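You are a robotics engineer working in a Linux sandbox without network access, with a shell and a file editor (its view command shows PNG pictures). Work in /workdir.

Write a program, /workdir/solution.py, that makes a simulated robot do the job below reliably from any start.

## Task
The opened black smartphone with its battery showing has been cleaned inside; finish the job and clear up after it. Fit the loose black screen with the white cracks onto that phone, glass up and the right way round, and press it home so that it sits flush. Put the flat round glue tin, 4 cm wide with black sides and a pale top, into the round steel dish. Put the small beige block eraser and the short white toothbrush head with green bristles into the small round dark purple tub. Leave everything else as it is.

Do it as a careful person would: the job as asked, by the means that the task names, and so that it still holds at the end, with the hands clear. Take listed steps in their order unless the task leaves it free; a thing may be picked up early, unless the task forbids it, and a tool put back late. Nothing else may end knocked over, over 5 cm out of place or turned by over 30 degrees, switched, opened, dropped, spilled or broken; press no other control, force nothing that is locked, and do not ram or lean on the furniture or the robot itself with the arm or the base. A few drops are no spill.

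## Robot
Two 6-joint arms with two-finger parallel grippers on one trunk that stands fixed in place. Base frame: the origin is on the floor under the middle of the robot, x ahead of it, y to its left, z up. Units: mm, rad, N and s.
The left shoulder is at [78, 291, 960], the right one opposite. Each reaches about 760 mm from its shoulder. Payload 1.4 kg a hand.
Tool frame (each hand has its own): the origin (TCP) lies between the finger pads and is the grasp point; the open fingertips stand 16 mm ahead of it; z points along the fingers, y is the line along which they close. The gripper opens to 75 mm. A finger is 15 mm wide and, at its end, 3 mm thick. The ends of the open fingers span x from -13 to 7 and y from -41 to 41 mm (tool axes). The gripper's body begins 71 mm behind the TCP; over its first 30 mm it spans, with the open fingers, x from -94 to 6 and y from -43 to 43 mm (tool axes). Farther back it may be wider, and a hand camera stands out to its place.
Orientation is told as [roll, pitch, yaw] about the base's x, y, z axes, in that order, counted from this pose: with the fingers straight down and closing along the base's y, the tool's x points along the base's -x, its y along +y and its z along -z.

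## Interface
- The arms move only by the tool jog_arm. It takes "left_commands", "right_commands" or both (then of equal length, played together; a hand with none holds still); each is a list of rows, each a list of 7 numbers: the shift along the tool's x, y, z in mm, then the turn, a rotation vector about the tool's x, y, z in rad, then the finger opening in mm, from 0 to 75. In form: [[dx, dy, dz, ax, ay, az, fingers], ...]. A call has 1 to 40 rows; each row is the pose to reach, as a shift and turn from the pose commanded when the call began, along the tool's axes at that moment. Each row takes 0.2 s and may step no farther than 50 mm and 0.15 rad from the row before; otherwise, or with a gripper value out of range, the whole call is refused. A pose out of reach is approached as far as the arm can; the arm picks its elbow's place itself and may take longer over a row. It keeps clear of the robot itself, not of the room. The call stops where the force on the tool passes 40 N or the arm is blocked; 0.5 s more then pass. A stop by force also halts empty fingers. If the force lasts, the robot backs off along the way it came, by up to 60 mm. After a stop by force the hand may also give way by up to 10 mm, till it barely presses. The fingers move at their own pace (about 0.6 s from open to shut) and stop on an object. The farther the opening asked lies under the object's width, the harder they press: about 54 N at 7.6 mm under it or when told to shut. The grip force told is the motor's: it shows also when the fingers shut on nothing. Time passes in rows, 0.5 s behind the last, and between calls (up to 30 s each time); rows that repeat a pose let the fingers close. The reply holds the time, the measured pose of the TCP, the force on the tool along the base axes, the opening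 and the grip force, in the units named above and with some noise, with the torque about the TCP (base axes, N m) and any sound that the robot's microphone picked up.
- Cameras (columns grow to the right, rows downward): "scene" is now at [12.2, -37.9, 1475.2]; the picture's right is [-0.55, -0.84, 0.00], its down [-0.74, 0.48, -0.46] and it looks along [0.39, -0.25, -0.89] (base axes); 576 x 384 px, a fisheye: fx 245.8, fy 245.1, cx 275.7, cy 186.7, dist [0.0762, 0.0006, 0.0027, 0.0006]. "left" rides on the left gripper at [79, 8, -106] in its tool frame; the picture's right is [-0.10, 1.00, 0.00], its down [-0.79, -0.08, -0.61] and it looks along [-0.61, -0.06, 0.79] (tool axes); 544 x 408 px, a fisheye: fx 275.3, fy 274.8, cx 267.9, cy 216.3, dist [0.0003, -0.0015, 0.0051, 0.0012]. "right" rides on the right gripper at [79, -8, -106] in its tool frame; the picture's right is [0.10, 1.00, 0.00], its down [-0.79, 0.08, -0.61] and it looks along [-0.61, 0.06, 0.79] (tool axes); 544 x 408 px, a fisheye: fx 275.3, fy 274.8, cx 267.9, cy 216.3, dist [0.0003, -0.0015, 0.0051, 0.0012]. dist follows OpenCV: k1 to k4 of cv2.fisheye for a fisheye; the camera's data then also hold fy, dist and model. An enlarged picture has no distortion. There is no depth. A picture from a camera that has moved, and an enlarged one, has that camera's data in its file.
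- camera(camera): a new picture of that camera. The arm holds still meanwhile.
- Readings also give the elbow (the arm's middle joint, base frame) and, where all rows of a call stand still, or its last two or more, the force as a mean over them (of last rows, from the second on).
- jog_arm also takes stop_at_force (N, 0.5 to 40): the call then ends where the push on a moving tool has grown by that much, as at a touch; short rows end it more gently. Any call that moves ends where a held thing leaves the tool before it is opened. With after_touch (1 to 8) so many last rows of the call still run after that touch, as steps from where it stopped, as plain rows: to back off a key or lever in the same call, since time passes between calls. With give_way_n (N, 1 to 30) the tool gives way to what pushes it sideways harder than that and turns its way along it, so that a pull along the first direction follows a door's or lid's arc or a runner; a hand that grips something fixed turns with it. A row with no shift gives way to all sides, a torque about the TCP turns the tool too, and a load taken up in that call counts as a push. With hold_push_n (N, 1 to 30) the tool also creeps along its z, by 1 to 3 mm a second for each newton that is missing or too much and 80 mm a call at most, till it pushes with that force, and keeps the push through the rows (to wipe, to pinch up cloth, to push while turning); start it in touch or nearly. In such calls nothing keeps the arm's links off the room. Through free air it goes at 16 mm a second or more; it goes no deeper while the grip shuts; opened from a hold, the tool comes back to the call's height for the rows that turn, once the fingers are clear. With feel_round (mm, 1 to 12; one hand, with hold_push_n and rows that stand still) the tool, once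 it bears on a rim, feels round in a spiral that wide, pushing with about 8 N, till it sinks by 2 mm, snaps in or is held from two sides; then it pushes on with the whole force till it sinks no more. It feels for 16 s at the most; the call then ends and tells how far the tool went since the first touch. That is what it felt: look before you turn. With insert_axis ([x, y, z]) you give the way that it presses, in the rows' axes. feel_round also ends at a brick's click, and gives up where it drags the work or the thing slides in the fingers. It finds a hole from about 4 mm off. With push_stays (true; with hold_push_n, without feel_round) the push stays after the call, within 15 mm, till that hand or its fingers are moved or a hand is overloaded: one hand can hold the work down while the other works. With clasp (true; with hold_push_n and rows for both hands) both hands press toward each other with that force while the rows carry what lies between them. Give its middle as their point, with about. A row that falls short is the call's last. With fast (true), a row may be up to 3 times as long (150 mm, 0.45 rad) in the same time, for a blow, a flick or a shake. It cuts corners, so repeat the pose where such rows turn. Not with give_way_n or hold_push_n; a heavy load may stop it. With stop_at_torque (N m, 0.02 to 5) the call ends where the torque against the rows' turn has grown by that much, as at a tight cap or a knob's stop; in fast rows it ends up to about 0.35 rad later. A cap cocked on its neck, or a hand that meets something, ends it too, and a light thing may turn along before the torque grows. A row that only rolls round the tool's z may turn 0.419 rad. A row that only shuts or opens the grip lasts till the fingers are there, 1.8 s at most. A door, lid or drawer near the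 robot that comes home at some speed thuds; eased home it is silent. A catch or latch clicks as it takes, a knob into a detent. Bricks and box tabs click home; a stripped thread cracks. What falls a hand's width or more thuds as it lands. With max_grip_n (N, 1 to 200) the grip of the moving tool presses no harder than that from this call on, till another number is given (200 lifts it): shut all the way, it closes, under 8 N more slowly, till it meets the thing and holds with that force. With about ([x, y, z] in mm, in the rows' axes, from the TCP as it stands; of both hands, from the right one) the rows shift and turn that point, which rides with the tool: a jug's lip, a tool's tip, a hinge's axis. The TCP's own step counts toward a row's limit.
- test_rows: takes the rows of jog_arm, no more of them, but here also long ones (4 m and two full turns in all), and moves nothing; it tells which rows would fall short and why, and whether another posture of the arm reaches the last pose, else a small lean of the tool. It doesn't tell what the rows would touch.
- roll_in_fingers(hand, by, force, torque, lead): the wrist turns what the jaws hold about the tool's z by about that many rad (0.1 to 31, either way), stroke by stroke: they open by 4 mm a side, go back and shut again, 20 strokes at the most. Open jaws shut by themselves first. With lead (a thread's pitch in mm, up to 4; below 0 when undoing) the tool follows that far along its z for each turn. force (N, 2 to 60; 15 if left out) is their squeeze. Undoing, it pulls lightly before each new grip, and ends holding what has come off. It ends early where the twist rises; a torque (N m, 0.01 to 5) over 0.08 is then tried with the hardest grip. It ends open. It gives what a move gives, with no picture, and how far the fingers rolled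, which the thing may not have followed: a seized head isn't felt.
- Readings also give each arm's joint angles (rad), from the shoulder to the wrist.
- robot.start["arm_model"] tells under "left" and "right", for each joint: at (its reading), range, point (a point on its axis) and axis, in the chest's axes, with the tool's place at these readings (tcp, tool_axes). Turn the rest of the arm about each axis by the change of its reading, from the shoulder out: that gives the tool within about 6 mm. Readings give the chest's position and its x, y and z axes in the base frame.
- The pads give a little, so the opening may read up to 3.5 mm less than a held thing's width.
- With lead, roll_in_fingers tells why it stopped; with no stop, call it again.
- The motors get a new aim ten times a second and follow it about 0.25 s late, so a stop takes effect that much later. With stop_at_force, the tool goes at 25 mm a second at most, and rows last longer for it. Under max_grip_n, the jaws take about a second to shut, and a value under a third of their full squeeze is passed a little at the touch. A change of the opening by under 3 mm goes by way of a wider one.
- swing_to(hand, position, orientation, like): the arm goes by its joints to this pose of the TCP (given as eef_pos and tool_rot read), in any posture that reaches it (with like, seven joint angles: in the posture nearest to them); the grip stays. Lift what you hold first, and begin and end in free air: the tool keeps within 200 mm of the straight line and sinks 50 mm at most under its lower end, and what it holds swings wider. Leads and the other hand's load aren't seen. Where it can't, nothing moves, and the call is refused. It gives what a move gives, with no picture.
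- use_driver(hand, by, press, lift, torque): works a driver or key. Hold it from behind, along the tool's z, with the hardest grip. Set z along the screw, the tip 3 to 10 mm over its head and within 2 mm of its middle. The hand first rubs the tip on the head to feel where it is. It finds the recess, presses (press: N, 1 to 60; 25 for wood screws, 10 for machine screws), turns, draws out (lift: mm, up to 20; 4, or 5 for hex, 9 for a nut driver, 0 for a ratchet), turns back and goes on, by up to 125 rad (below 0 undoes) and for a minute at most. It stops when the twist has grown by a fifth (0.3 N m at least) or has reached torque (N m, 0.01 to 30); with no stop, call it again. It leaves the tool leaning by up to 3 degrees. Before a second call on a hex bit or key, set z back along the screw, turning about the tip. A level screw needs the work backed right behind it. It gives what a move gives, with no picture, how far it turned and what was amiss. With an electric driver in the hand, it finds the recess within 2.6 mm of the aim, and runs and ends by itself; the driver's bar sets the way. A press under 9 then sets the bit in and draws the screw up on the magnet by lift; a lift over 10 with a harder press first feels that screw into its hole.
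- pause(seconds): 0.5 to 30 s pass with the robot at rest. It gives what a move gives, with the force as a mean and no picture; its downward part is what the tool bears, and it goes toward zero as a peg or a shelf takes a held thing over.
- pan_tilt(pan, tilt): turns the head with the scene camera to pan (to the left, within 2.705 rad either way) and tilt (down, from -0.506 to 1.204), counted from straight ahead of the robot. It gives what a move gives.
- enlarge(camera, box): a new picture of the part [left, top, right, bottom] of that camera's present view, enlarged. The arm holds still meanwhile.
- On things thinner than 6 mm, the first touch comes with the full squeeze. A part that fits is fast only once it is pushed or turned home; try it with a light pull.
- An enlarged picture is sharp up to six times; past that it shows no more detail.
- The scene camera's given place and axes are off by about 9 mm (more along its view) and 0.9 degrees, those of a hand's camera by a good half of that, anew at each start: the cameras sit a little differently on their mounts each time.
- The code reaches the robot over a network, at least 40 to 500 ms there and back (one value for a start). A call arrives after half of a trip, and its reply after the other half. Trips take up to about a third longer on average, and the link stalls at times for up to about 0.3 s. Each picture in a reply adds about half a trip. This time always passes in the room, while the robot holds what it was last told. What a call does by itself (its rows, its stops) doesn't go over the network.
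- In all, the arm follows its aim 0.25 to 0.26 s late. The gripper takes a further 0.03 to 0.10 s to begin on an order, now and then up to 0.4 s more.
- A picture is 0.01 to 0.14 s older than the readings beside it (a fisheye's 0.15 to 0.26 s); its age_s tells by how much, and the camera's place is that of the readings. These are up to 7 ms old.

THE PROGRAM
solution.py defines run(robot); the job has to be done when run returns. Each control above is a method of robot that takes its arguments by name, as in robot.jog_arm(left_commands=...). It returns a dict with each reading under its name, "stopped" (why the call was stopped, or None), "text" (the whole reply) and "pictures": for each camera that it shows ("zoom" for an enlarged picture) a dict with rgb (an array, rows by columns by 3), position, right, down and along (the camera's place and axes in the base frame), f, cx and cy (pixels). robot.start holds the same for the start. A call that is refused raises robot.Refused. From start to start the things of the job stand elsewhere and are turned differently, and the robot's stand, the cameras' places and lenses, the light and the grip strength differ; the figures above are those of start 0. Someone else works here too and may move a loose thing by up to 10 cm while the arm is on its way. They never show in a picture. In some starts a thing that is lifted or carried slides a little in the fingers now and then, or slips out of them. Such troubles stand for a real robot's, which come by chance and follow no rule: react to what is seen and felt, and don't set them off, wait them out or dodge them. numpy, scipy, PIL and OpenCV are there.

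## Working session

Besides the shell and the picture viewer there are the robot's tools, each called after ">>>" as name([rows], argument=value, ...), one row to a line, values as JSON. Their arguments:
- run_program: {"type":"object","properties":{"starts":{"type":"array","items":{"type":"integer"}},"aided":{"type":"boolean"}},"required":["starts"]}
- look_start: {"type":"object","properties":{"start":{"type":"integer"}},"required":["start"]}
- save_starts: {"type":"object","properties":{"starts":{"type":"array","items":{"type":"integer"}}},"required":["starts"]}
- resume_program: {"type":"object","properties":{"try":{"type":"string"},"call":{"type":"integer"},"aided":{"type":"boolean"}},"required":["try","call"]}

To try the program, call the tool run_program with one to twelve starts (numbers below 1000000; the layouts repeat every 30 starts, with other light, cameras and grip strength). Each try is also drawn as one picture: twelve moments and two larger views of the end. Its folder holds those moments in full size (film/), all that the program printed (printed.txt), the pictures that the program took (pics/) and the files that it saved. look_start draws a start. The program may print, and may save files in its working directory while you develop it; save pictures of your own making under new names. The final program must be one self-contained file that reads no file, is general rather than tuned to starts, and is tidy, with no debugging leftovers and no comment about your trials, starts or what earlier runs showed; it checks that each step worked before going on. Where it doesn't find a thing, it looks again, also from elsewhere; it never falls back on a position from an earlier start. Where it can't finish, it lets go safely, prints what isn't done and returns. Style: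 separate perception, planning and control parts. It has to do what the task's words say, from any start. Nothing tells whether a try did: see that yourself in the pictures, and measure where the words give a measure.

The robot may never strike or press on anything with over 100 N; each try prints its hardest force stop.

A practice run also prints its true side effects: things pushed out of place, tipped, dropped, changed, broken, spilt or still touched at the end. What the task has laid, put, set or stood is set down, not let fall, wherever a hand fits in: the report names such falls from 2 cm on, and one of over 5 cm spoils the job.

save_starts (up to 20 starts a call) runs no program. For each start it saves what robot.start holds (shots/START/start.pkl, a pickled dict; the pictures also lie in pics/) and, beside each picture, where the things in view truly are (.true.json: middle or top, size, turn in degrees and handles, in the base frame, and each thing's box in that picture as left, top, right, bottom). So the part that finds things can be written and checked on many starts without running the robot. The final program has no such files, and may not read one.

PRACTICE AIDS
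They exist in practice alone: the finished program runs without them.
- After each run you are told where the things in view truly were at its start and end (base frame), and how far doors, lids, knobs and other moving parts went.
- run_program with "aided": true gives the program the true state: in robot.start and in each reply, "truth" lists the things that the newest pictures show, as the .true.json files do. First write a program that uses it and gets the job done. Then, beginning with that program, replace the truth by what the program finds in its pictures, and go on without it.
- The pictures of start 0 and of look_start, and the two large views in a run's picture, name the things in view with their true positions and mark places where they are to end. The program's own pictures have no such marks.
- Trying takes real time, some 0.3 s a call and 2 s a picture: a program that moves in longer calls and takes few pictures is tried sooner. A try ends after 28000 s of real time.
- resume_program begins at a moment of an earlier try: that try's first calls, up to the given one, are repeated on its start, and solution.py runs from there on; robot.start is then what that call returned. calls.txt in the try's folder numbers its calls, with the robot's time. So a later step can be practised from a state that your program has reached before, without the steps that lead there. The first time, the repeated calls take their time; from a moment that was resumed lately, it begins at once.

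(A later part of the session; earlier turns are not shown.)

View /workdir/v/m.png

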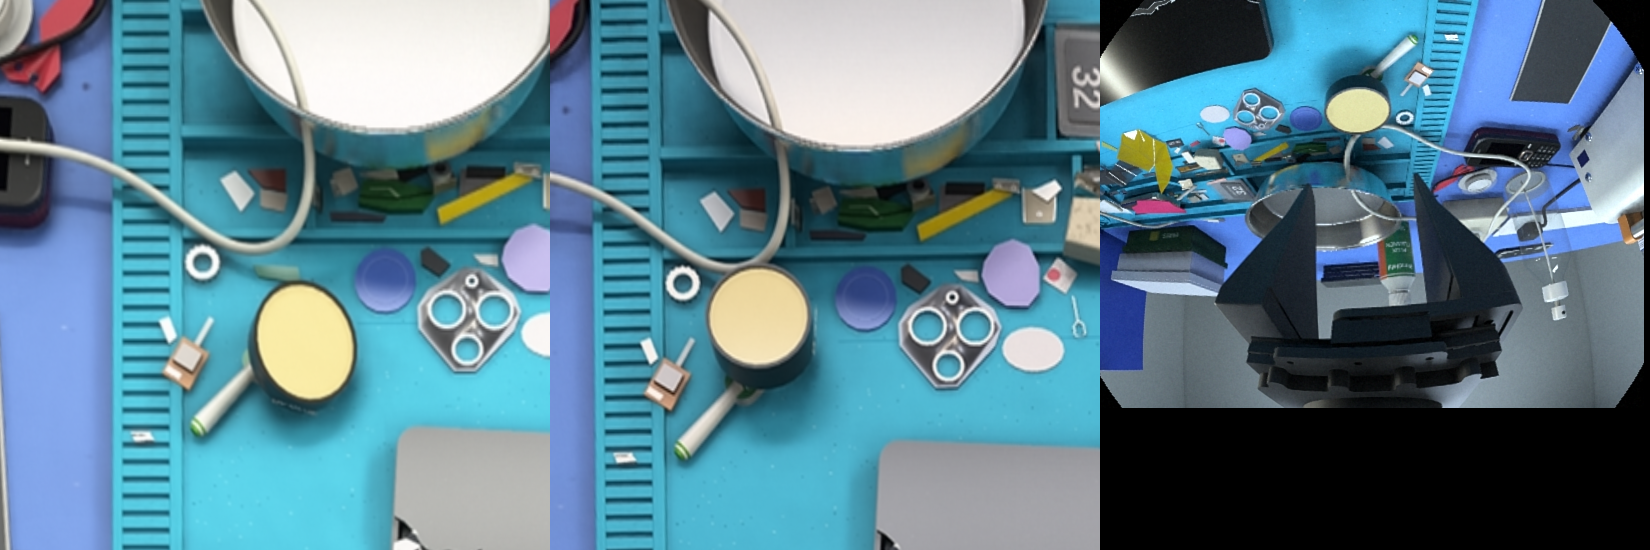

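```bash
cd /workdir && ls && wc -l parts/* && cat mk.sh && cat parts/p0_geom.py parts/p1_view.py parts/p2_outline.py parts/p3_locate.py
```

```text
__pycache__
a.py
b.py
dev.py
ed.py
mk.sh
mont.py
parts
pics
runs
shots
solution.py
start0
t1.py
t10.py
t11.py
t2.py
t3.py
t4.py
t5.py
t6.py
t7.py
t8.py
t9.py
tab.py
v
   101 parts/base0.py
    21 parts/e1.py
    32 parts/e2.py
    27 parts/e3.py
    36 parts/e4.py
    72 parts/e5.py
    88 parts/e6.py
    34 parts/e7.py
    20 parts/e8.py
    90 parts/p0_geom.py
    89 parts/p1_view.py
   119 parts/p2_outline.py
   139 parts/p3_locate.py
   345 parts/p4_find.py
    95 parts/p5_arm.py
   250 parts/p6_plan.py
   252 parts/p7_hand.py
   411 parts/p8_job.py
    44 parts/x_debug.py
  2265 total
#!/bin/bash
cd /workdir; cat parts/p[0-9]*.py parts/x_debug.py "$@" > solution.py; python3 -m py_compile solution.py
import copy
import itertools
from dataclasses import dataclass

import cv2
import numpy as np
from scipy.ndimage import gaussian_filter1d, map_coordinates
from scipy.optimize import least_squares, linprog
from scipy.spatial.transform import Rotation


# ======================================================================
# Geometry
# ======================================================================

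DOWN = np.diag([-1.0, 1.0, -1.0])


def pose(rotation=None, position=(0, 0, 0)):
    result = np.eye(4)
    if rotation is not None:
        result[:3, :3] = rotation
    result[:3, 3] = position
    return result


def inverse(frame):
    return pose(frame[:3, :3].T, -frame[:3, :3].T @ frame[:3, 3])


def turn(vector):
    return cv2.Rodrigues(np.asarray(vector, float))[0]


def turn_vector(rotation):
    return Rotation.from_matrix(rotation).as_rotvec()


def step(six):
    """The pose made of a shift (first three numbers) and a rotation vector."""
    return pose(turn(six[3:]), six[:3])


def apply(frame, points):
    return np.asarray(points, float) @ frame[:3, :3].T + frame[:3, 3]


def level(x, y, z, yaw=0.0):
    return pose(turn([0, 0, yaw]), (x, y, z))


def raised(frame, height):
    return pose(frame[:3, :3], frame[:3, 3] + [0, 0, height])


def slid(frame, eye, z):
    """A pose moved along the line of sight from an eye to the height z."""
    return pose(frame[:3, :3], eye + (frame[:3, 3] - eye) * (z - eye[2]) / (frame[2, 3] - eye[2]))


def apart(a, b):
    """How far apart two poses are in the plan."""
    return float(np.linalg.norm(a[:2, 3] - b[:2, 3]))


def distance(a, b):
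    """How far apart two poses are, in mm; a turn counts as the sweep of a long lever."""
    return max(np.linalg.norm(b[:3, 3] - a[:3, 3]), 250 * np.linalg.norm(turn_vector(b[:3, :3] @ a[:3, :3].T)))


def between(a, b, part):
    spin = turn_vector(b[:3, :3] @ a[:3, :3].T)
    return pose(turn(spin * part) @ a[:3, :3], a[:3, 3] + (b[:3, 3] - a[:3, 3]) * part)


def yaw_of(frame):
    return float(np.arctan2(frame[1, 0], frame[0, 0]))


def wrap(angle, period=2 * np.pi):
    return (angle + period / 2) % period - period / 2


def heading(angle):
    return np.array([np.cos(angle), np.sin(angle), 0.0])


def pointing(yaw, tilt=0.0, lean=0.0):
    """Tool axes: fingers down, tilted forward about the closing line, leant sideways, then yawed."""
    return turn([0, 0, yaw]) @ turn([lean, 0, 0]) @ turn([0, -tilt, 0]) @ DOWN


# ======================================================================
# Perception: cameras
# ======================================================================

class View:
    """A picture with its lens and the camera's pose."""

    def __init__(self, picture):
        self.rgb = np.asarray(picture["rgb"], np.uint8)
        self.focal = np.array([picture["f"], picture.get("fy", picture["f"])], float)
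        self.dist = picture.get("dist") if picture.get("model") == "fisheye" else None
        self.centre = np.array([picture["cx"], picture["cy"]], float) - (0 if self.dist is None else 0.5)
        axes = np.array([picture["right"], picture["down"], picture["along"]], float).T
        self.pose = pose(Rotation.from_matrix(axes).as_matrix(), picture["position"])
        self.usable = np.ones(self.rgb.shape[:2], np.uint8)

    def _bend(self, angle):
        return 1 + sum(k * angle ** (2 * i + 2) for i, k in enumerate(self.dist))

    def pixels(self, local):
        """Pixels of points given in the camera's own axes."""
        if self.dist is None:
            flat = local[..., :2] / np.maximum(local[..., 2:], 1e-3)
        else:
            radius = np.maximum(np.hypot(local[..., 0], local[..., 1]), 1e-9)
            angle = np.arctan2(radius, local[..., 2])
            flat = local[..., :2] * (angle * self._bend(angle) / radius)[..., None]
        return flat * self.focal + self.centre

    def project(self, points):
        return self.pixels(apply(inverse(self.pose), points))

    def rays(self, pixels):
        """Unit directions of pixels in the camera's own axes."""
        flat = (np.asarray(pixels, float) - self.centre) / self.focal
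        radius = np.maximum(np.linalg.norm(flat, axis=-1, keepdims=True), 1e-9)
        if self.dist is None:
            angle = np.arctan(radius)
        else:
            angle = radius
            for _ in range(12):
                angle = radius / self._bend(angle)
        return np.concatenate([flat / radius * np.sin(angle), np.cos(angle)], axis=-1)

    def on_plane(self, pixels, z):
        rays = self.rays(pixels) @ self.pose[:3, :3].T
        return self.pose[:3, 3] + rays * ((z - self.pose[2, 3]) / rays[..., 2])[..., None]

    def sees(self, pixels):
        height, width = self.usable.shape
        u, v = np.round(np.clip(pixels, -1, 1e4)).astype(int).T
        inside = (u > 0) & (u < width - 1) & (v > 0) & (v < height - 1)
        return inside & (self.usable[np.clip(v, 0, height - 1), np.clip(u, 0, width - 1)] > 0)

    def colours(self, pixels):
        where = [pixels[..., 1], pixels[..., 0]]
        return np.stack([map_coordinates(self.rgb[..., c], where, order=1, mode="nearest", output=float)
                         for c in range(3)], axis=-1)


class Plan:
    """The bench as seen from straight above: views laid out on the level plane at height z."""

    def __init__(self, views, centre, half, z, grain):
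        self.z, self.grain = z, grain
        half = np.broadcast_to(half, 2)
        self.origin = np.asarray(centre[:2], float) - half
        columns, rows = np.round(2 * half / grain).astype(int)
        self.points = self.places(np.stack(np.meshgrid(np.arange(columns), np.arange(rows)), axis=-1))
        total, weights = np.zeros((rows, columns, 3), np.float32), np.zeros((rows, columns), np.float32)
        for view in views:
            pixels = view.project(self.points).astype(np.float32)
            inside = cv2.distanceTransform(np.pad(view.usable, 1), cv2.DIST_L2, 3)[1:-1, 1:-1]
            weight = cv2.remap(np.clip(inside - 2, 0, 25), pixels, None, cv2.INTER_LINEAR)
            span = np.median(np.linalg.norm(np.diff(pixels, axis=1), axis=2)[weight[:, 1:] > 0]) if weight[:, 1:].any() else 0
            rgb = cv2.GaussianBlur(view.rgb, (0, 0), 0.4 * span) if span > 1.3 else view.rgb
            total += cv2.remap(rgb, pixels, None, cv2.INTER_LINEAR) * weight[..., None]
            weights += weight
        self.seen = weights > 0
        self.rgb = total / np.maximum(weights, 1e-6)[..., None]

    def places(self, cells):
        flat = self.origin + np.asarray(cells, float) * self.grain
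        return np.concatenate([flat, np.full(flat.shape[:-1] + (1,), self.z)], axis=-1)

    def cells(self, points):
        return (np.asarray(points, float)[..., :2] - self.origin) / self.grain


# ======================================================================
# Perception: fitting known outlines to edges
# ======================================================================

class Outline:
    """Points along a thing's visible edges, with the way along and the way out at each."""

    def __init__(self, points, along, outward):
        self.points, self.along, self.outward = (np.asarray(a, float) for a in (points, along, outward))

    @classmethod
    def polyline(cls, corners, outward, spacing=1.5):
        points, along = [], []
        for a, b in zip(np.asarray(corners, float), np.asarray(corners, float)[1:]):
            count = max(1, int(np.linalg.norm(b - a) / spacing))
            points += [a + (b - a) * (i + 0.5) / count for i in range(count)]
            along += [(b - a) / np.linalg.norm(b - a)] * count
        return cls(points, along, [outward] * len(points))

    @classmethod
    def ellipse(cls, length, width, count=96):
        angle = np.linspace(0, 2 * np.pi, count, endpoint=False)
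        c, s, zero = np.cos(angle), np.sin(angle), np.zeros(count)
        return cls(np.c_[c * length / 2, s * width / 2, zero], np.c_[-s, c, zero], np.c_[c, s, zero])

    @classmethod
    def rectangle(cls, length, width, corner):
        """A rectangle with rounded corners."""
        a, b = length / 2, width / 2
        arcs = cls.ellipse(2 * corner, 2 * corner, 64)
        arcs.points += np.sign(arcs.outward + 1e-9) * [a - corner, b - corner, 0]
        parts = [arcs]
        for sign in (1, -1):
            parts.append(cls.polyline([(corner - a, sign * b, 0), (a - corner, sign * b, 0)], (0, sign, 0), 2.0))
            parts.append(cls.polyline([(sign * a, corner - b, 0), (sign * a, b - corner, 0)], (sign, 0, 0), 1.0))
        return cls.joined(parts)

    @classmethod
    def joined(cls, parts):
        return cls(*(np.vstack([getattr(p, name) for p in parts]) for name in ("points", "along", "outward")))

    def where(self, keep):
        return Outline(self.points[keep], self.along[keep], self.outward[keep])


@dataclass
class Edges:
    """What a view shows near each point of an outline."""

    pixels: np.ndarray
    normals: np.ndarray
    scale: np.ndarray     # pixels to a mm, along the normal
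    noise: np.ndarray     # in pixels
    seen: np.ndarray
    found: np.ndarray


def find_edges(view, outline, frame, reach, outside):
    """Seeks the edge within reach mm of an outline at a pose; outside rates colours higher beyond the thing."""
    spot = view.project(apply(frame, outline.points))
    along = view.project(apply(frame, outline.points + 0.2 * outline.along)) - spot
    along /= np.linalg.norm(along, axis=1, keepdims=True) + 1e-9
    normal = along[:, ::-1] * [1, -1]
    scale = 5 * np.sum(normal * (view.project(apply(frame, outline.points + 0.2 * outline.outward)) - spot), axis=1)
    normal *= np.where(scale < 0, -1, 1)[:, None]
    reach = max(2.0, reach * view.focal[0] / np.linalg.norm(apply(frame, outline.points) - view.pose[:3, 3], axis=1).mean())
    offsets = np.arange(-reach - 3, reach + 3.01, 0.5)
    lines = spot[:, None] + offsets[:, None] * normal[:, None]
    colours = np.mean([view.colours(lines + side * along[:, None]) for side in (-1.2, 0, 1.2)], axis=0)
    slope = gaussian_filter1d(outside(colours), 2.0, axis=1, order=1)
    nearness = np.where(np.abs(offsets) <= reach, 1 - 0.5 * (offsets / reach) ** 2, 0)
    best = np.clip(np.argmax(slope * nearness, axis=1), 1, len(offsets) - 2)
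    rows = np.arange(len(best))
    before, peak, after = slope[rows, best - 1], slope[rows, best], slope[rows, best + 1]
    shift = np.clip(0.5 * (before - after) / np.minimum(before - 2 * peak + after, -1e-6), -1, 1)
    edge = spot + (offsets[best] + 0.5 * shift)[:, None] * normal
    seen = view.sees(spot) & view.sees(edge)
    return Edges(edge, normal, np.abs(scale), np.full(len(edge), max(0.4, 0.1 * reach)), seen, seen & (peak > 1.5))


def robust_fit(misses, change, spread):
    """Refines the numbers that make misses, counted in their own errors, small; wild ones hardly count."""
    for _ in range(4):
        weight = 1 / (3 * (1 + (misses(change) / 2) ** 2))
        change = least_squares(lambda x: np.r_[misses(x) * weight, x / spread], change, x_scale=spread, max_nfev=3).x
    return change


def fit_outline(sightings, frame, spread, reaches, outside):
    """Moves a thing's pose till its outline lies on the edges in (view, outline) pairs.

    spread says how far the pose may be off, as a shift and turn in the thing's own axes;
    reaches are the search widths in mm. Returns the pose and the share of the outline found.
    """
    change, share = np.zeros(6), 0.0
    for reach in reaches:
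        edges = [find_edges(view, outline, frame @ step(change), reach, outside) for view, outline in sightings]
        noise = np.concatenate([edge.noise[edge.found] for edge in edges])
        if len(noise) < 12:
            return frame, 0.0

        def misses(six):
            return np.concatenate([
                np.sum((view.project(apply(frame @ step(six), outline.points)) - edge.pixels) * edge.normals, axis=1)[edge.found]
                for (view, outline), edge in zip(sightings, edges)])

        change = robust_fit(lambda six: misses(six) / noise, change, np.asarray(spread, float))
        share = float(np.sum(np.abs(misses(change)) < 1.2) / sum(edge.seen.sum() for edge in edges))
    return frame @ step(change), share


def brightness(colours):
    return colours.mean(axis=-1)


def cyanness(colours):
    return (colours[..., 1] + colours[..., 2]) / 2 - colours[..., 0]


# ======================================================================
# Perception: where a hand truly is
# ======================================================================

MAT = 763.0
CLUTTER = MAT + 4.0

# Silhouette of a finger in the tool's axes: (x, z) along the back edge of its
# pad, and (thickness, z) along the outer edge of its front.
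FINGER_BACK = [(-4.8, 16), (-12.7, 8), (-22.5, -5), (-32.0, -20), (-42.0, -35)]
FINGER_SIDE = [(2.9, 14), (7.6, -12.9), (12.5, -25), (20.8, -45)]
FINGER_FRONT, FINGER_END, FINGER_BEVEL = 7.0, 16.0, 0.45


def finger_outline(opening):
    parts = []
    for side in (1, -1):
        pad = side * (opening / 2 + FINGER_BEVEL)
        back = [(FINGER_FRONT - 2, pad, FINGER_END)] + [(x, pad, z) for x, z in FINGER_BACK]
        outer = [(FINGER_FRONT, side * (opening / 2 + y), z) for y, z in FINGER_SIDE]
        end = [(FINGER_FRONT - 1.05, side * (opening / 2 + y), FINGER_END) for y in (0.3, 2.2)]
        parts += [Outline.polyline(back, (0, -side, 0)), Outline.polyline(outer, (0, side, 0)),
                  Outline.polyline(end, (0, 0, 1), 0.3)]
    return Outline.joined(parts)


def blank(view, points, margin=4):
    """Marks the hull of points, given in the camera's axes, as not showing the bench."""
    edges = np.vstack([np.linspace(a, b, 6) for a in points for b in points])
    if view.dist is None:
        edges = edges[edges[:, 2] > 8]
    hull = cv2.convexHull(np.clip(view.pixels(edges), -5000, 5000).astype(np.int32))
    cv2.fillConvexPoly(view.usable, hull, 0)
    cv2.polylines(view.usable, [hull], True, 0, max(1, int(margin * view.focal[0] / 140)))


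def blank_gripper(view, mount, opening):
    """Blanks the fingers and the gripper's body in a hand camera's view; mount is the camera in the tool."""
    solids = [[(x, y, z) for x in (-94, 6) for y in (-75, 75) for z in (-68, -90)]]
    for side in (1, -1):
        for thickness, low, back, high in ((3, 16, -24, -13), (8, -13, -80, -70)):
            wide = 8 if high > -20 else 32
            solids.append([(x, side * (opening / 2 + y), low) for x in (7, -13 if low > 0 else -28) for y in (0, thickness)]
                          + [(x, side * (opening / 2 + y), high) for x in (7, back - 4) for y in (0, wide)])
    for solid in solids:
        blank(view, apply(inverse(mount), solid))
    if view.dist is not None:
        height, width = view.usable.shape
        u, v = np.meshgrid(np.arange(width), np.arange(height))
        view.usable[np.hypot(u - view.centre[0], v - view.centre[1]) > view.focal[0]] = 0


def flattened(plan):
    """A plan's colours with slow changes of light taken out."""
    seen = plan.seen.astype(np.float32)
    root = np.sqrt(plan.rgb + 4) * seen[..., None]
    mean = cv2.GaussianBlur(root, (0, 0), 6 / plan.grain) / (cv2.GaussianBlur(seen, (0, 0), 6 / plan.grain) + 1e-4)[..., None]
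    return cv2.GaussianBlur((root - mean) * seen[..., None], (0, 0), 0.7)


class BenchMap:
    """The head camera's plan of the bench, against which hand cameras find their true pose."""

    GRAIN = 0.7

    def __init__(self, views, centre, half):
        self.eye = views[0].pose[:3, 3]
        self.plan = Plan(views, centre, half, CLUTTER, self.GRAIN)
        self.detail = flattened(self.plan)

    def _matches(self, view, reach, patch, count):
        """Pairs of a pixel in the view and the place on the map that looks the same."""
        ahead = view.pose[:3, 3] + 0.4 * (view.pose[2, 3] - MAT) * view.pose[:3, 2]
        local = Plan([view], ahead, min(260, 130 + 0.6 * (view.pose[2, 3] - MAT)), CLUTTER, self.GRAIN)
        detail = flattened(local)
        half, reach = int(patch / self.GRAIN), int(reach / self.GRAIN) + 1
        clear = cv2.erode(local.seen.astype(np.uint8), np.ones((2 * half + 3,) * 2, np.uint8), borderValue=0)
        corners = cv2.goodFeaturesToTrack(detail.sum(axis=2), count, 0.002, 0.8 * half, mask=clear, blockSize=half)
        pixels, places = [], []
        for u, v in np.zeros((0, 2), int) if corners is None else corners.reshape(-1, 2).astype(int):
            place = local.places((u, v))
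            a, b = np.round(self.plan.cells(place)).astype(int)
            left, top = max(a - half - reach, 0), max(b - half - reach, 0)
            window = self.detail[top:max(b + half + reach + 1, 0), left:max(a + half + reach + 1, 0)]
            if min(window.shape[:2]) < 2 * half + 4:
                continue
            score = cv2.matchTemplate(window, detail[v - half:v + half + 1, u - half:u + half + 1], cv2.TM_CCOEFF_NORMED)
            j, i = np.unravel_index(np.argmax(score), score.shape)
            if score[j, i] < 0.55 or not (0 < i < score.shape[1] - 1 and 0 < j < score.shape[0] - 1):
                continue
            near = score[j - 1:j + 2, i - 1:i + 2]
            slope = np.array([near[1, 2] - near[1, 0], near[2, 1] - near[0, 1]]) / 2
            twist = (near[2, 2] - near[2, 0] - near[0, 2] + near[0, 0]) / 4
            bend = np.array([[near[1, 2] - 2 * near[1, 1] + near[1, 0], twist],
                             [twist, near[2, 1] - 2 * near[1, 1] + near[0, 1]]])
            if np.linalg.eigvalsh(bend)[1] > -0.004:
                continue
            cell = np.array([left + i + half, top + j + half]) - np.clip(np.linalg.solve(bend, slope), -1, 1)
            pixels.append(view.project(place))
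            places.append(self.plan.places(cell))
        return np.array(pixels).reshape(-1, 2), np.array(places).reshape(-1, 3)

    def _misses(self, camera, rays, places):
        """How far matches miss across their line of parallax, and the height that explains the rest."""
        rays = rays @ camera[:3, :3].T
        slopes = rays[:, :2] / rays[:, 2:]
        miss = camera[:2, 3] + slopes * (CLUTTER - camera[2, 3]) - places[:, :2]
        parallax = (places[:, :2] - self.eye[:2]) / (CLUTTER - self.eye[2]) - slopes
        size = np.linalg.norm(parallax, axis=1) + 1e-6
        across = (miss[:, 0] * parallax[:, 1] - miss[:, 1] * parallax[:, 0]) / size
        return across, np.sum(miss * parallax, axis=1) / size, size

    def locate(self, view, rough):
        """The true pose of a hand's view, or None where too few matches agree; rough allows for large errors."""
        view, start = copy.copy(view), view.pose
        spread = np.array([20, 20, 10, 0.06, 0.06, 0.06] if rough else [4, 4, 3, 0.015, 0.015, 0.015])
        for reach, patch, noise in ((70 if rough else 18, 16, 2.0), (9, 10, 0.7), (6, 7, 0.3)):
            pixels, places = self._matches(view, reach, patch, 120 if reach > 10 else 300)
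            if reach > 10 and len(pixels) >= 8:
                seen = view.on_plane(pixels, CLUTTER)[:, :2].copy()
                _, keep = cv2.estimateAffine2D(seen, places[:, :2].copy(), ransacReprojThreshold=5.0)
                pixels, places = pixels[keep.ravel() > 0], places[keep.ravel() > 0]
            if len(pixels) < 8:
                return None
            rays = view.rays(pixels)

            def scaled(change):
                across, along, size = self._misses(start @ step(change), rays, places)
                return np.r_[across / noise, along / np.hypot(noise, 2.5 * size), change / spread]

            guess = inverse(start) @ view.pose
            fit = least_squares(scaled, np.r_[guess[:3, 3], turn_vector(guess[:3, :3])], x_scale=spread, loss="soft_l1")
            fit = least_squares(scaled, fit.x, x_scale=spread, loss="cauchy")
            view.pose = start @ step(fit.x)
        agreeing = np.sum(np.abs(fit.fun[:-6]).reshape(2, -1).max(axis=0) < 2)
        SAY('locate', agreeing, six(inverse(start) @ view.pose))  #dbg
        return view.pose if agreeing >= 60 else None
```

```bash
cd /workdir && cat parts/p4_find.py
```

```text
# ======================================================================
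# Perception: finding the things of the job
# ======================================================================

PHONE_SIZE, PHONE_TOP = (157.8, 72.35), MAT + 7
SCREEN_SIZE, SCREEN_TOP = (155.8, 70.2), MAT + 3.3
TIN_WIDTH, TIN_LID, TIN_HEIGHT = 42.0, 38.0, 11.0
TUB_RADIUS, TUB_FLOOR, TUB_RIM = 33.0, MAT + 5, MAT + 34
DISH_RADIUS, DISH_FLOOR, DISH_RIM = 74.5, MAT + 21, MAT + 49
ERASER_WIDTH, ERASER_HEIGHT = 24.0, 9.0
BRUSH_LENGTH, BRUSH_NECK = 63.0, 7.0

SLABS = (SCREEN_SIZE, 9.0), (PHONE_SIZE, 10.0)
SLAB_OUTLINES = SCREEN_OUTLINE, PHONE_OUTLINE = [Outline.rectangle(*size, corner) for size, corner in SLABS]
SLIDING = np.array([8, 8, 1e-3, 1e-5, 1e-5, 1e-5])


def ramp(values, low, high):
    return np.clip((values - low) / (high - low), 0, 1).astype(np.float32)


def colour_cast(views):
    """The colour of grey things and the brightness of the mat in some views."""
    pixels = np.vstack([view.rgb[::3, ::3][view.usable[::3, ::3] > 0] for view in views]).astype(float)
    high, low = pixels.max(axis=1), pixels.min(axis=1)
    grey = pixels[(high - low < 0.22 * high) & (high > 45) & (high < 240)]
    tint = np.median(grey / grey.mean(axis=1, keepdims=True), axis=0) if len(grey) > 200 else np.ones(3)
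    mat = pixels[pixels[:, 0] < 0.55 * pixels[:, 1], 1]
    return tint * (np.percentile(mat, 65) if len(mat) > 200 else 150.0)


class Tones(Plan):
    """A plan that tells, from 0 to 1, how much each spot looks like each material."""

    def __init__(self, views, centre, half, z, grain):
        super().__init__(views, centre, half, z, grain)
        rgb = self.rgb / colour_cast(views)
        red, green, blue = np.moveaxis(rgb / (rgb.max(axis=2, keepdims=True) + 0.12), 2, 0)
        self.value = rgb.mean(axis=2).astype(np.float32)
        self.bench = ramp(blue - red, 0.2, 0.38)
        self.dark = ramp(self.value, 0.55, 0.35)
        self.pale = ramp(self.value, 0.65, 0.9) * ramp(blue - red, 0.25, 0.12)
        self.purple = ramp((red + blue) / 2 - green, 0.02, 0.07) * self.dark
        self.green = ramp(green - np.maximum(red, blue), 0.01, 0.09)
        self.orange = ramp(red - blue, 0.25, 0.4) * ramp(red - green, 0.08, 0.18)
        yellow = (red + green) / 2 - blue
        self.beige = (ramp(yellow, 0.02, 0.06) * ramp(yellow, 0.34, 0.24) * ramp(np.abs(red - green), 0.13, 0.07)
                      * ramp(self.value, 0.25, 0.4))
        self.glare = ramp(self.rgb[..., 1], 220, 240) * (1 - self.bench)
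        fine = np.log(self.value + 0.15)
        self.busy = ramp(np.abs(cv2.GaussianBlur(fine, (0, 0), 0.6 / grain) - cv2.GaussianBlur(fine, (0, 0), 1.8 / grain)), 0.02, 0.06)

    def mean(self, tone, shape, frame):
        """The mean of a tone over a shape that lies at a pose."""
        local = apply(inverse(frame), self.points)
        inside = shape(local[..., 0], local[..., 1]) & self.seen
        return float(tone[inside].mean()) if inside.any() else 0.0

    def search(self, parts, size, yaws=(0.0,), count=1):
        """The poses at which most of each (tone, shape) part shows that tone, best first, with their scores."""
        steps = np.arange(-int(size / self.grain), int(size / self.grain) + 1) * self.grain
        x, y = np.meshgrid(steps, steps)
        seen = self.seen.astype(np.float32)
        tones = [tone * seen + 0.4 * (1 - seen) for tone, _ in parts]
        best, best_yaw = np.zeros(seen.shape, np.float32), np.zeros(seen.shape)
        for yaw in yaws:
            score = 1.0
            for tone, (_, shape) in zip(tones, parts):
                kernel = shape(x * np.cos(yaw) + y * np.sin(yaw), y * np.cos(yaw) - x * np.sin(yaw)).astype(np.float32)
                score = score * cv2.filter2D(tone, -1, kernel / kernel.sum(), borderType=cv2.BORDER_REPLICATE)
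            best_yaw[score > best] = yaw
            best = np.maximum(best, score)
        found = []
        for _ in range(count):
            v, u = np.unravel_index(np.argmax(best), best.shape)
            found.append((level(*self.places((u, v)), best_yaw[v, u]), float(best[v, u])))
            cv2.circle(best, (int(u), int(v)), int(0.4 * size / self.grain), 0, -1)
        return found


def ring(inner, outer):
    return lambda x, y: (np.hypot(x, y) >= inner) & (np.hypot(x, y) <= outer)


def arc(inner, outer, quarter):
    return lambda x, y: ring(inner, outer)(x, y) & (np.abs(wrap(np.arctan2(y, x) - quarter * np.pi / 2)) <= np.pi / 4)


def patch(back, front, right, left):
    return lambda x, y: (x >= back) & (x <= front) & (y >= right) & (y <= left)


def border(size, inner, outer):
    """A band along the edge of a rectangle with round corners; distances count outward."""
    def shape(x, y):
        distance = box_distance(x, y, size[0] - 18, size[1] - 18) - 9
        return (distance >= inner) & (distance <= outer)
    return shape


def box_distance(x, y, length, width):
    x, y = np.abs(x) - length / 2, np.abs(y) - width / 2
    return np.hypot(np.maximum(x, 0), np.maximum(y, 0)) + np.minimum(np.maximum(x, y), 0)


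def corners(frame, size):
    return apply(frame, [(a * size[0] / 2, b * size[1] / 2, 0) for a in (-1, 1) for b in (-1, 1)])


def laid_flat(frame, z):
    return level(*frame[:2, 3], z, yaw_of(frame))


def slab_kind(views, frame):
    """Tells the opened phone from the cracked screen, and turns the pose so that x points to its top end."""
    tones = Tones(views, frame[:3, 3], 90, frame[2, 3], 0.6)
    flipped = frame @ level(0, 0, 0, np.pi)
    left, right = (tones.mean(tones.busy, patch(-62, 62, 6, 30), f) for f in (frame, flipped))
    if min(left, right) > 0.2:
        low, high = (tones.mean(tones.orange, patch(-75, -50, -32, 32), f) for f in (frame, flipped))
        return "phone" if max(low, high) > 0.02 else None, frame if low > high else flipped
    cracked = max(left, right) > max(0.08, 3 * min(left, right))
    return "screen" if cracked else None, frame if left > right else flipped


def far_sides(outline, frame, views):
    """The part of a phone's outline whose side wall is turned away from the cameras."""
    eye = apply(inverse(frame), views[0].pose[:3, 3])
    return outline.where(outline.outward @ eye < 0.25 * eye[2])


def find_slabs(views, centre, half, height_error=2.0):
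    """The opened phone and the cracked screen, by name, as far as they show."""
    tones = Tones(views, centre, half, PHONE_TOP - 2, 1.5)
    parts = [(1 - tones.bench, border(SCREEN_SIZE, -4, 0)), (1 - tones.bench, border(SCREEN_SIZE, -40, -4)),
             (tones.bench, border(SCREEN_SIZE, 1, 5))]
    found = {}
    for frame, score in tones.search(parts, 92, np.radians(np.arange(0, 180, 3)), 5):
        kind, frame = slab_kind(views, frame)
        if kind is None or kind in found or score < 0.35:
            continue
        outline = far_sides(PHONE_OUTLINE if kind == "phone" else SCREEN_OUTLINE, frame, views)
        frame, share = fit_outline([(view, outline) for view in views], frame,
                                   np.array([5, 5, height_error, 0.004, 0.004, 0.05]), (6, 3, 1.5, 1.5), cyanness)
        KEEP('slab', kind, score, share)  #dbg
        if share > 0.55:
            found[kind] = frame
    return found


def find_screen_on(views, phone):
    """The screen's rough pose where it covers some of the phone, or None."""
    tones = Tones(views, phone[:3, 3], 190, PHONE_TOP + 1, 1.5)
    under = border(PHONE_SIZE, -np.inf, 2)(*np.moveaxis(apply(inverse(phone), tones.points), 2, 0)[:2])
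    parts = [(1 - tones.bench, border(SCREEN_SIZE, -4, 0)), (1 - tones.bench, border(SCREEN_SIZE, -40, -4)),
             (np.maximum(tones.bench, 0.9 * under).astype(np.float32), border(SCREEN_SIZE, 1, 5))]
    for frame, score in tones.search(parts, 92, np.radians(np.arange(0, 180, 3)), 4):
        kind, frame = slab_kind(views, frame)
        if kind == "screen" and score > 0.35:
            return frame
    return None


def find_glass(view, frame):
    """Shifts and turns a rough pose of the screen onto the black glass in a hand's view."""
    local = copy.copy(view)
    local.pose = inverse(frame) @ view.pose
    tones = Tones([local], (0, 0), (105, 65), 0, 0.7)
    black = ramp(tones.value, 0.33, 0.18)
    parts = [(black, border(SCREEN_SIZE, -3, -0.5)), (black, border(SCREEN_SIZE, -40, -3)), (1 - black, border(SCREEN_SIZE, 0.5, 2.5))]
    return frame @ tones.search(parts, 84, np.radians(np.arange(-9, 10, 1.5)))[0][0]


def beyond(frame, slab, eye, rays):
    """How far rays from an eye pass outside of the top face of the screen or the phone."""
    (length, width), corner = slab
    eye, rays = apply(inverse(frame), eye), rays @ frame[:3, :3]
    x, y, _ = (eye - rays * eye[2] / rays[:, 2:]).T
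    return box_distance(x, y, length - 2 * corner, width - 2 * corner) - corner


def fit_pair(views, frames, spreads, reaches):
    """Fits the poses of the screen and the phone to their joint silhouette, in views from one place.

    Returns the two poses, and for each the share of its own part of the silhouette that was found.
    """
    change, eye = np.zeros(12), views[0].pose[:3, 3]
    moved = lambda twelve: [frames[0] @ step(twelve[:6]), frames[1] @ step(twelve[6:])]
    gaps = lambda twelve, rays: np.array([beyond(frame, slab, eye, rays) for frame, slab in zip(moved(twelve), SLABS)])
    for reach in reaches:
        edges = [(view, find_edges(view, outline, frame, reach, cyanness))
                 for frame, outline in zip(moved(change), SLAB_OUTLINES) for view in views]
        rays = np.vstack([view.rays(edge.pixels) @ view.pose[:3, :3].T for view, edge in edges])
        scale, noise, seen, found = (np.concatenate([getattr(edge, name) for _, edge in edges])
                                     for name in ("scale", "noise", "seen", "found"))
        if found.sum() < 12:
            return frames, [0.0, 0.0]
        change = robust_fit(lambda x: gaps(x, rays[found]).min(axis=0) * (scale / noise)[found], change, np.ravel(spreads))
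    owner = np.repeat([0, 1], [len(views) * len(outline.points) for outline in SLAB_OUTLINES])
    expected = np.vstack([apply(frame, outline.points) - eye for frame, outline in zip(moved(change), SLAB_OUTLINES) for _ in views])
    exposed = seen & (gaps(change, expected).max(axis=0) > 0.3) & (gaps(change, expected).min(axis=0) > -0.01)
    agrees = found & (np.abs(gaps(change, rays).min(axis=0)) * scale < 1.5)
    return moved(change), [np.sum(agrees & exposed & (owner == i)) / max(np.sum(exposed & (owner == i)), 12) for i in (0, 1)]


def find_tin(views, centre, half, z):
    """The middle of the tin's lid: a pale disc in a thin dark ring."""
    tones = Tones(views, centre, half, z, 0.8)
    brightest = cv2.dilate(cv2.GaussianBlur(tones.value, (0, 0), 0.8), np.ones((9, 9)))
    shade = ramp(1 - tones.value / (brightest + 0.01), 0.15, 0.4)
    lid = ramp(tones.value, 0.5, 0.75) * (1 - tones.bench) * (1 - shade)
    parts = [(lid, ring(0, 13)), (lid, ring(14, 18))] + [(shade, arc(19.5, 21, k)) for k in range(4)]
    frame, score = tones.search(parts, 24)[0]
    lid = [(view, Outline.ellipse(TIN_LID, TIN_LID, 64)) for view in views]
    return fit_outline(lid, frame, SLIDING, (1.5,), lambda colours: -brightness(colours))[0], score


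def find_tub(views, centre, half, z):
    """The middle of the tub's rim."""
    tones = Tones(views, centre, half, z, 1.0)
    parts = [(tones.purple, ring(29, 32.5)), (1 - tones.purple, ring(33.5, 37)), (1 - tones.bench, ring(0, 29))]
    frame, score = tones.search(parts, 40)[0]
    rim = far_sides(Outline.ellipse(2 * TUB_RADIUS, 2 * TUB_RADIUS), frame, views)
    return fit_outline([(view, rim) for view in views], frame, SLIDING, (7, 3, 1.5), cyanness)[0], score


def find_dish(views, centre, half, z):
    """The middle of the dish's rim."""
    tones = Tones(views, centre, half, z, 1.0)
    steel = 1 - tones.bench
    parts = [(steel, ring(DISH_RADIUS - 7, DISH_RADIUS - 1)), (steel, ring(0, DISH_RADIUS - 7)),
             (1 - steel, ring(DISH_RADIUS + 1, DISH_RADIUS + 6)), (tones.busy, ring(DISH_RADIUS - 2, DISH_RADIUS + 1))]
    return tones.search(parts, DISH_RADIUS + 8)[0]


def find_eraser(views, centre, half, z):
    """The middle of the eraser's top: a beige blob that ends on all sides; near a known place it may be washed out."""
    tones = Tones(views, centre, half, z, 0.8)
    beige = np.maximum(tones.beige, tones.glare) if np.max(half) < 50 else tones.beige
    disc = cv2.getStructuringElement(cv2.MORPH_ELLIPSE, (13, 13))
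    solid = cv2.morphologyEx(cv2.GaussianBlur(beige, (0, 0), 0.8), cv2.MORPH_OPEN, disc)
    parts = [(solid, ring(0, 6)), (solid, ring(6, 10)), (0.5 + 0.5 * tones.bench, ring(15, 22))]
    frame, score = tones.search(parts + [(1 - solid, arc(17, 21, k)) for k in range(4)], 24)[0]
    lit = ramp(tones.value / (tones.mean(tones.value, ring(0, 5), frame) + 0.01), 0.65, 0.8)
    top = cv2.morphologyEx(np.minimum(solid, cv2.GaussianBlur(lit, (0, 0), 1.0)), cv2.MORPH_OPEN, disc)
    for _ in range(3):
        weight = (ramp(top, 0.2, 0.5) + 1e-6) * (np.linalg.norm(tones.points - frame[:3, 3], axis=-1) < 17)
        frame = pose(None, np.tensordot(weight, tones.points, 2) / weight.sum())
    KEEP('etop', np.dstack([tones.rgb, 255 * top]) if np.max(half) < 100 else None)  #dbg
    return frame, score


def find_brush(views, centre, half, z):
    """The middle of the brush; the pose's x runs from the neck's end to the bristles."""
    yaws = np.radians(np.arange(0, 360, 10))
    for grain in (1.2, 0.5):
        tones = Tones(views, centre, half, z, grain)
        beside = lambda x, y: patch(-27, -2, 4.5, 8)(x, np.abs(y))
        parts = [(tones.pale, patch(-27, 3, -2.8, 2.8)), (1 - tones.pale, beside),
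                 (tones.green, patch(9, 28, -6.5, 6.5)), (1 - tones.pale, patch(-35, -30, -3, 3))]
        frame, score = tones.search(parts, 38, yaws)[0]
        centre, half, yaws = frame[:3, 3], 45, yaw_of(frame) + np.radians(np.arange(-8, 9, 2))
    return frame, score


FINDERS = {"tin": (find_tin, MAT + TIN_HEIGHT, 0.3), "eraser": (find_eraser, MAT + ERASER_HEIGHT, 0.3),
           "brush": (find_brush, MAT + BRUSH_NECK / 2, 0.35), "tub": (find_tub, TUB_RIM, 0.25),
           "dish": (find_dish, DISH_RIM, 0.17)}


def find(name, views, centre, half, rises=(0,)):
    """The pose of a thing within half of centre, or None; rises are heights to try beside its usual one."""
    finder, z, least = FINDERS[name]
    frame, score = max((finder(views, centre, half, z + rise) for rise in rises), key=lambda found: found[1])
    KEEP('find', name, frame, score)  #dbg
    return frame if score > least else None


def triangulate(frame, eye, other, other_eye, noise):
    """Joins two sightings of a thing; noise is their error along and across it.

    Returns its pose at the height that they agree on, and by how many times that error they still differ.
    """
    slope, other_slope = ((f[:3, 3] - e) / (f[2, 3] - e[2]) for f, e in ((frame, eye), (other, other_eye)))
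    shift = slid(other, other_eye, frame[2, 3])[:3, 3] - frame[:3, 3]
    parallax, gap = ((frame[:3, :3].T @ v)[:2] / noise for v in (slope - other_slope, shift))
    rise = np.clip(parallax @ gap / (parallax @ parallax + 1 / 16), -3, 12)
    return slid(other, other_eye, frame[2, 3] + rise), float(np.linalg.norm(gap - rise * parallax))


def holder_shows(view, name, frame):
    """Whether the dish or the tub still hides the mat where it is taken to stand."""
    radius = DISH_RADIUS if name == "dish" else TUB_RADIUS
    tones = Tones([view], frame[:3, 3], radius, frame[2, 3], 1.0)
    SAY('shows', name, round(tones.mean(tones.bench, ring(0, radius - 6), frame), 2))  #dbg
    return tones.mean(tones.bench, ring(0, radius - 6), frame) < 0.25


def shows_inside(views, name, holder):
    """Whether a thing shows inside the dish or the tub whose rim is at the pose holder."""
    if name == "tin":
        tin = find("tin", views, holder[:3, 3], DISH_RADIUS, [DISH_FLOOR - MAT])
        return tin is not None and apart(tin, holder) < DISH_RADIUS - TIN_WIDTH / 2
    tones = Tones(views, holder[:3, 3], TUB_RADIUS + 4, holder[2, 3], 0.6)
    tone, least = (tones.beige, 0.03) if name == "eraser" else (tones.green * ramp(tones.value, 0.15, 0.3), 0.01)
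    share = tones.mean(cv2.morphologyEx(tone, cv2.MORPH_OPEN, np.ones((3, 3))), ring(0, TUB_RADIUS - 2), holder)
    SAY('holds', name, round(share, 3))  #dbg
    return share > least


class Survey:
    """What the head's overview pictures, and any later looks from elsewhere, show of the bench."""

    CENTRE, HALF = (510, 0), (250, 330)

    def __init__(self, views):
        self.looks, self.things, self.eyes = [], {}, {}
        self.add(views)
        self.map = BenchMap(views, self.CENTRE, self.HALF)
        self.tones = Tones(views, self.CENTRE, self.HALF, CLUTTER, 1.0)

    def add(self, views):
        """Seeks the things that have not been found yet in views from one place."""
        self.looks.append(views)
        eye, slabs = views[0].pose[:3, 3], find_slabs(views, self.CENTRE, self.HALF)
        levels = {"phone": PHONE_TOP, "screen": SCREEN_TOP if "phone" in slabs else PHONE_TOP + 2}
        found = {name: slid(frame, eye, levels[name]) for name, frame in slabs.items()}
        found.update({name: find(name, views, self.CENTRE, self.HALF) for name in FINDERS if name not in self.things})
        for name, frame in found.items():
            if frame is not None and name not in self.things:
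                self.things[name], self.eyes[name] = frame, eye

    def lies_outside(self, name, holder):
        """Whether a thing has been found on the bench, clear of its holder."""
        if not {name, holder} <= set(self.things):
            return False
        rim = self.things[holder]
        return apart(slid(self.things[name], self.eyes[name], rim[2, 3]), rim) > (DISH_RADIUS if holder == "dish" else TUB_RADIUS)

    def lies_inside(self, name, holder):
        if holder not in self.things:
            return False
        return any(shows_inside(views, name, self.things[holder]) for views in self.looks)
```

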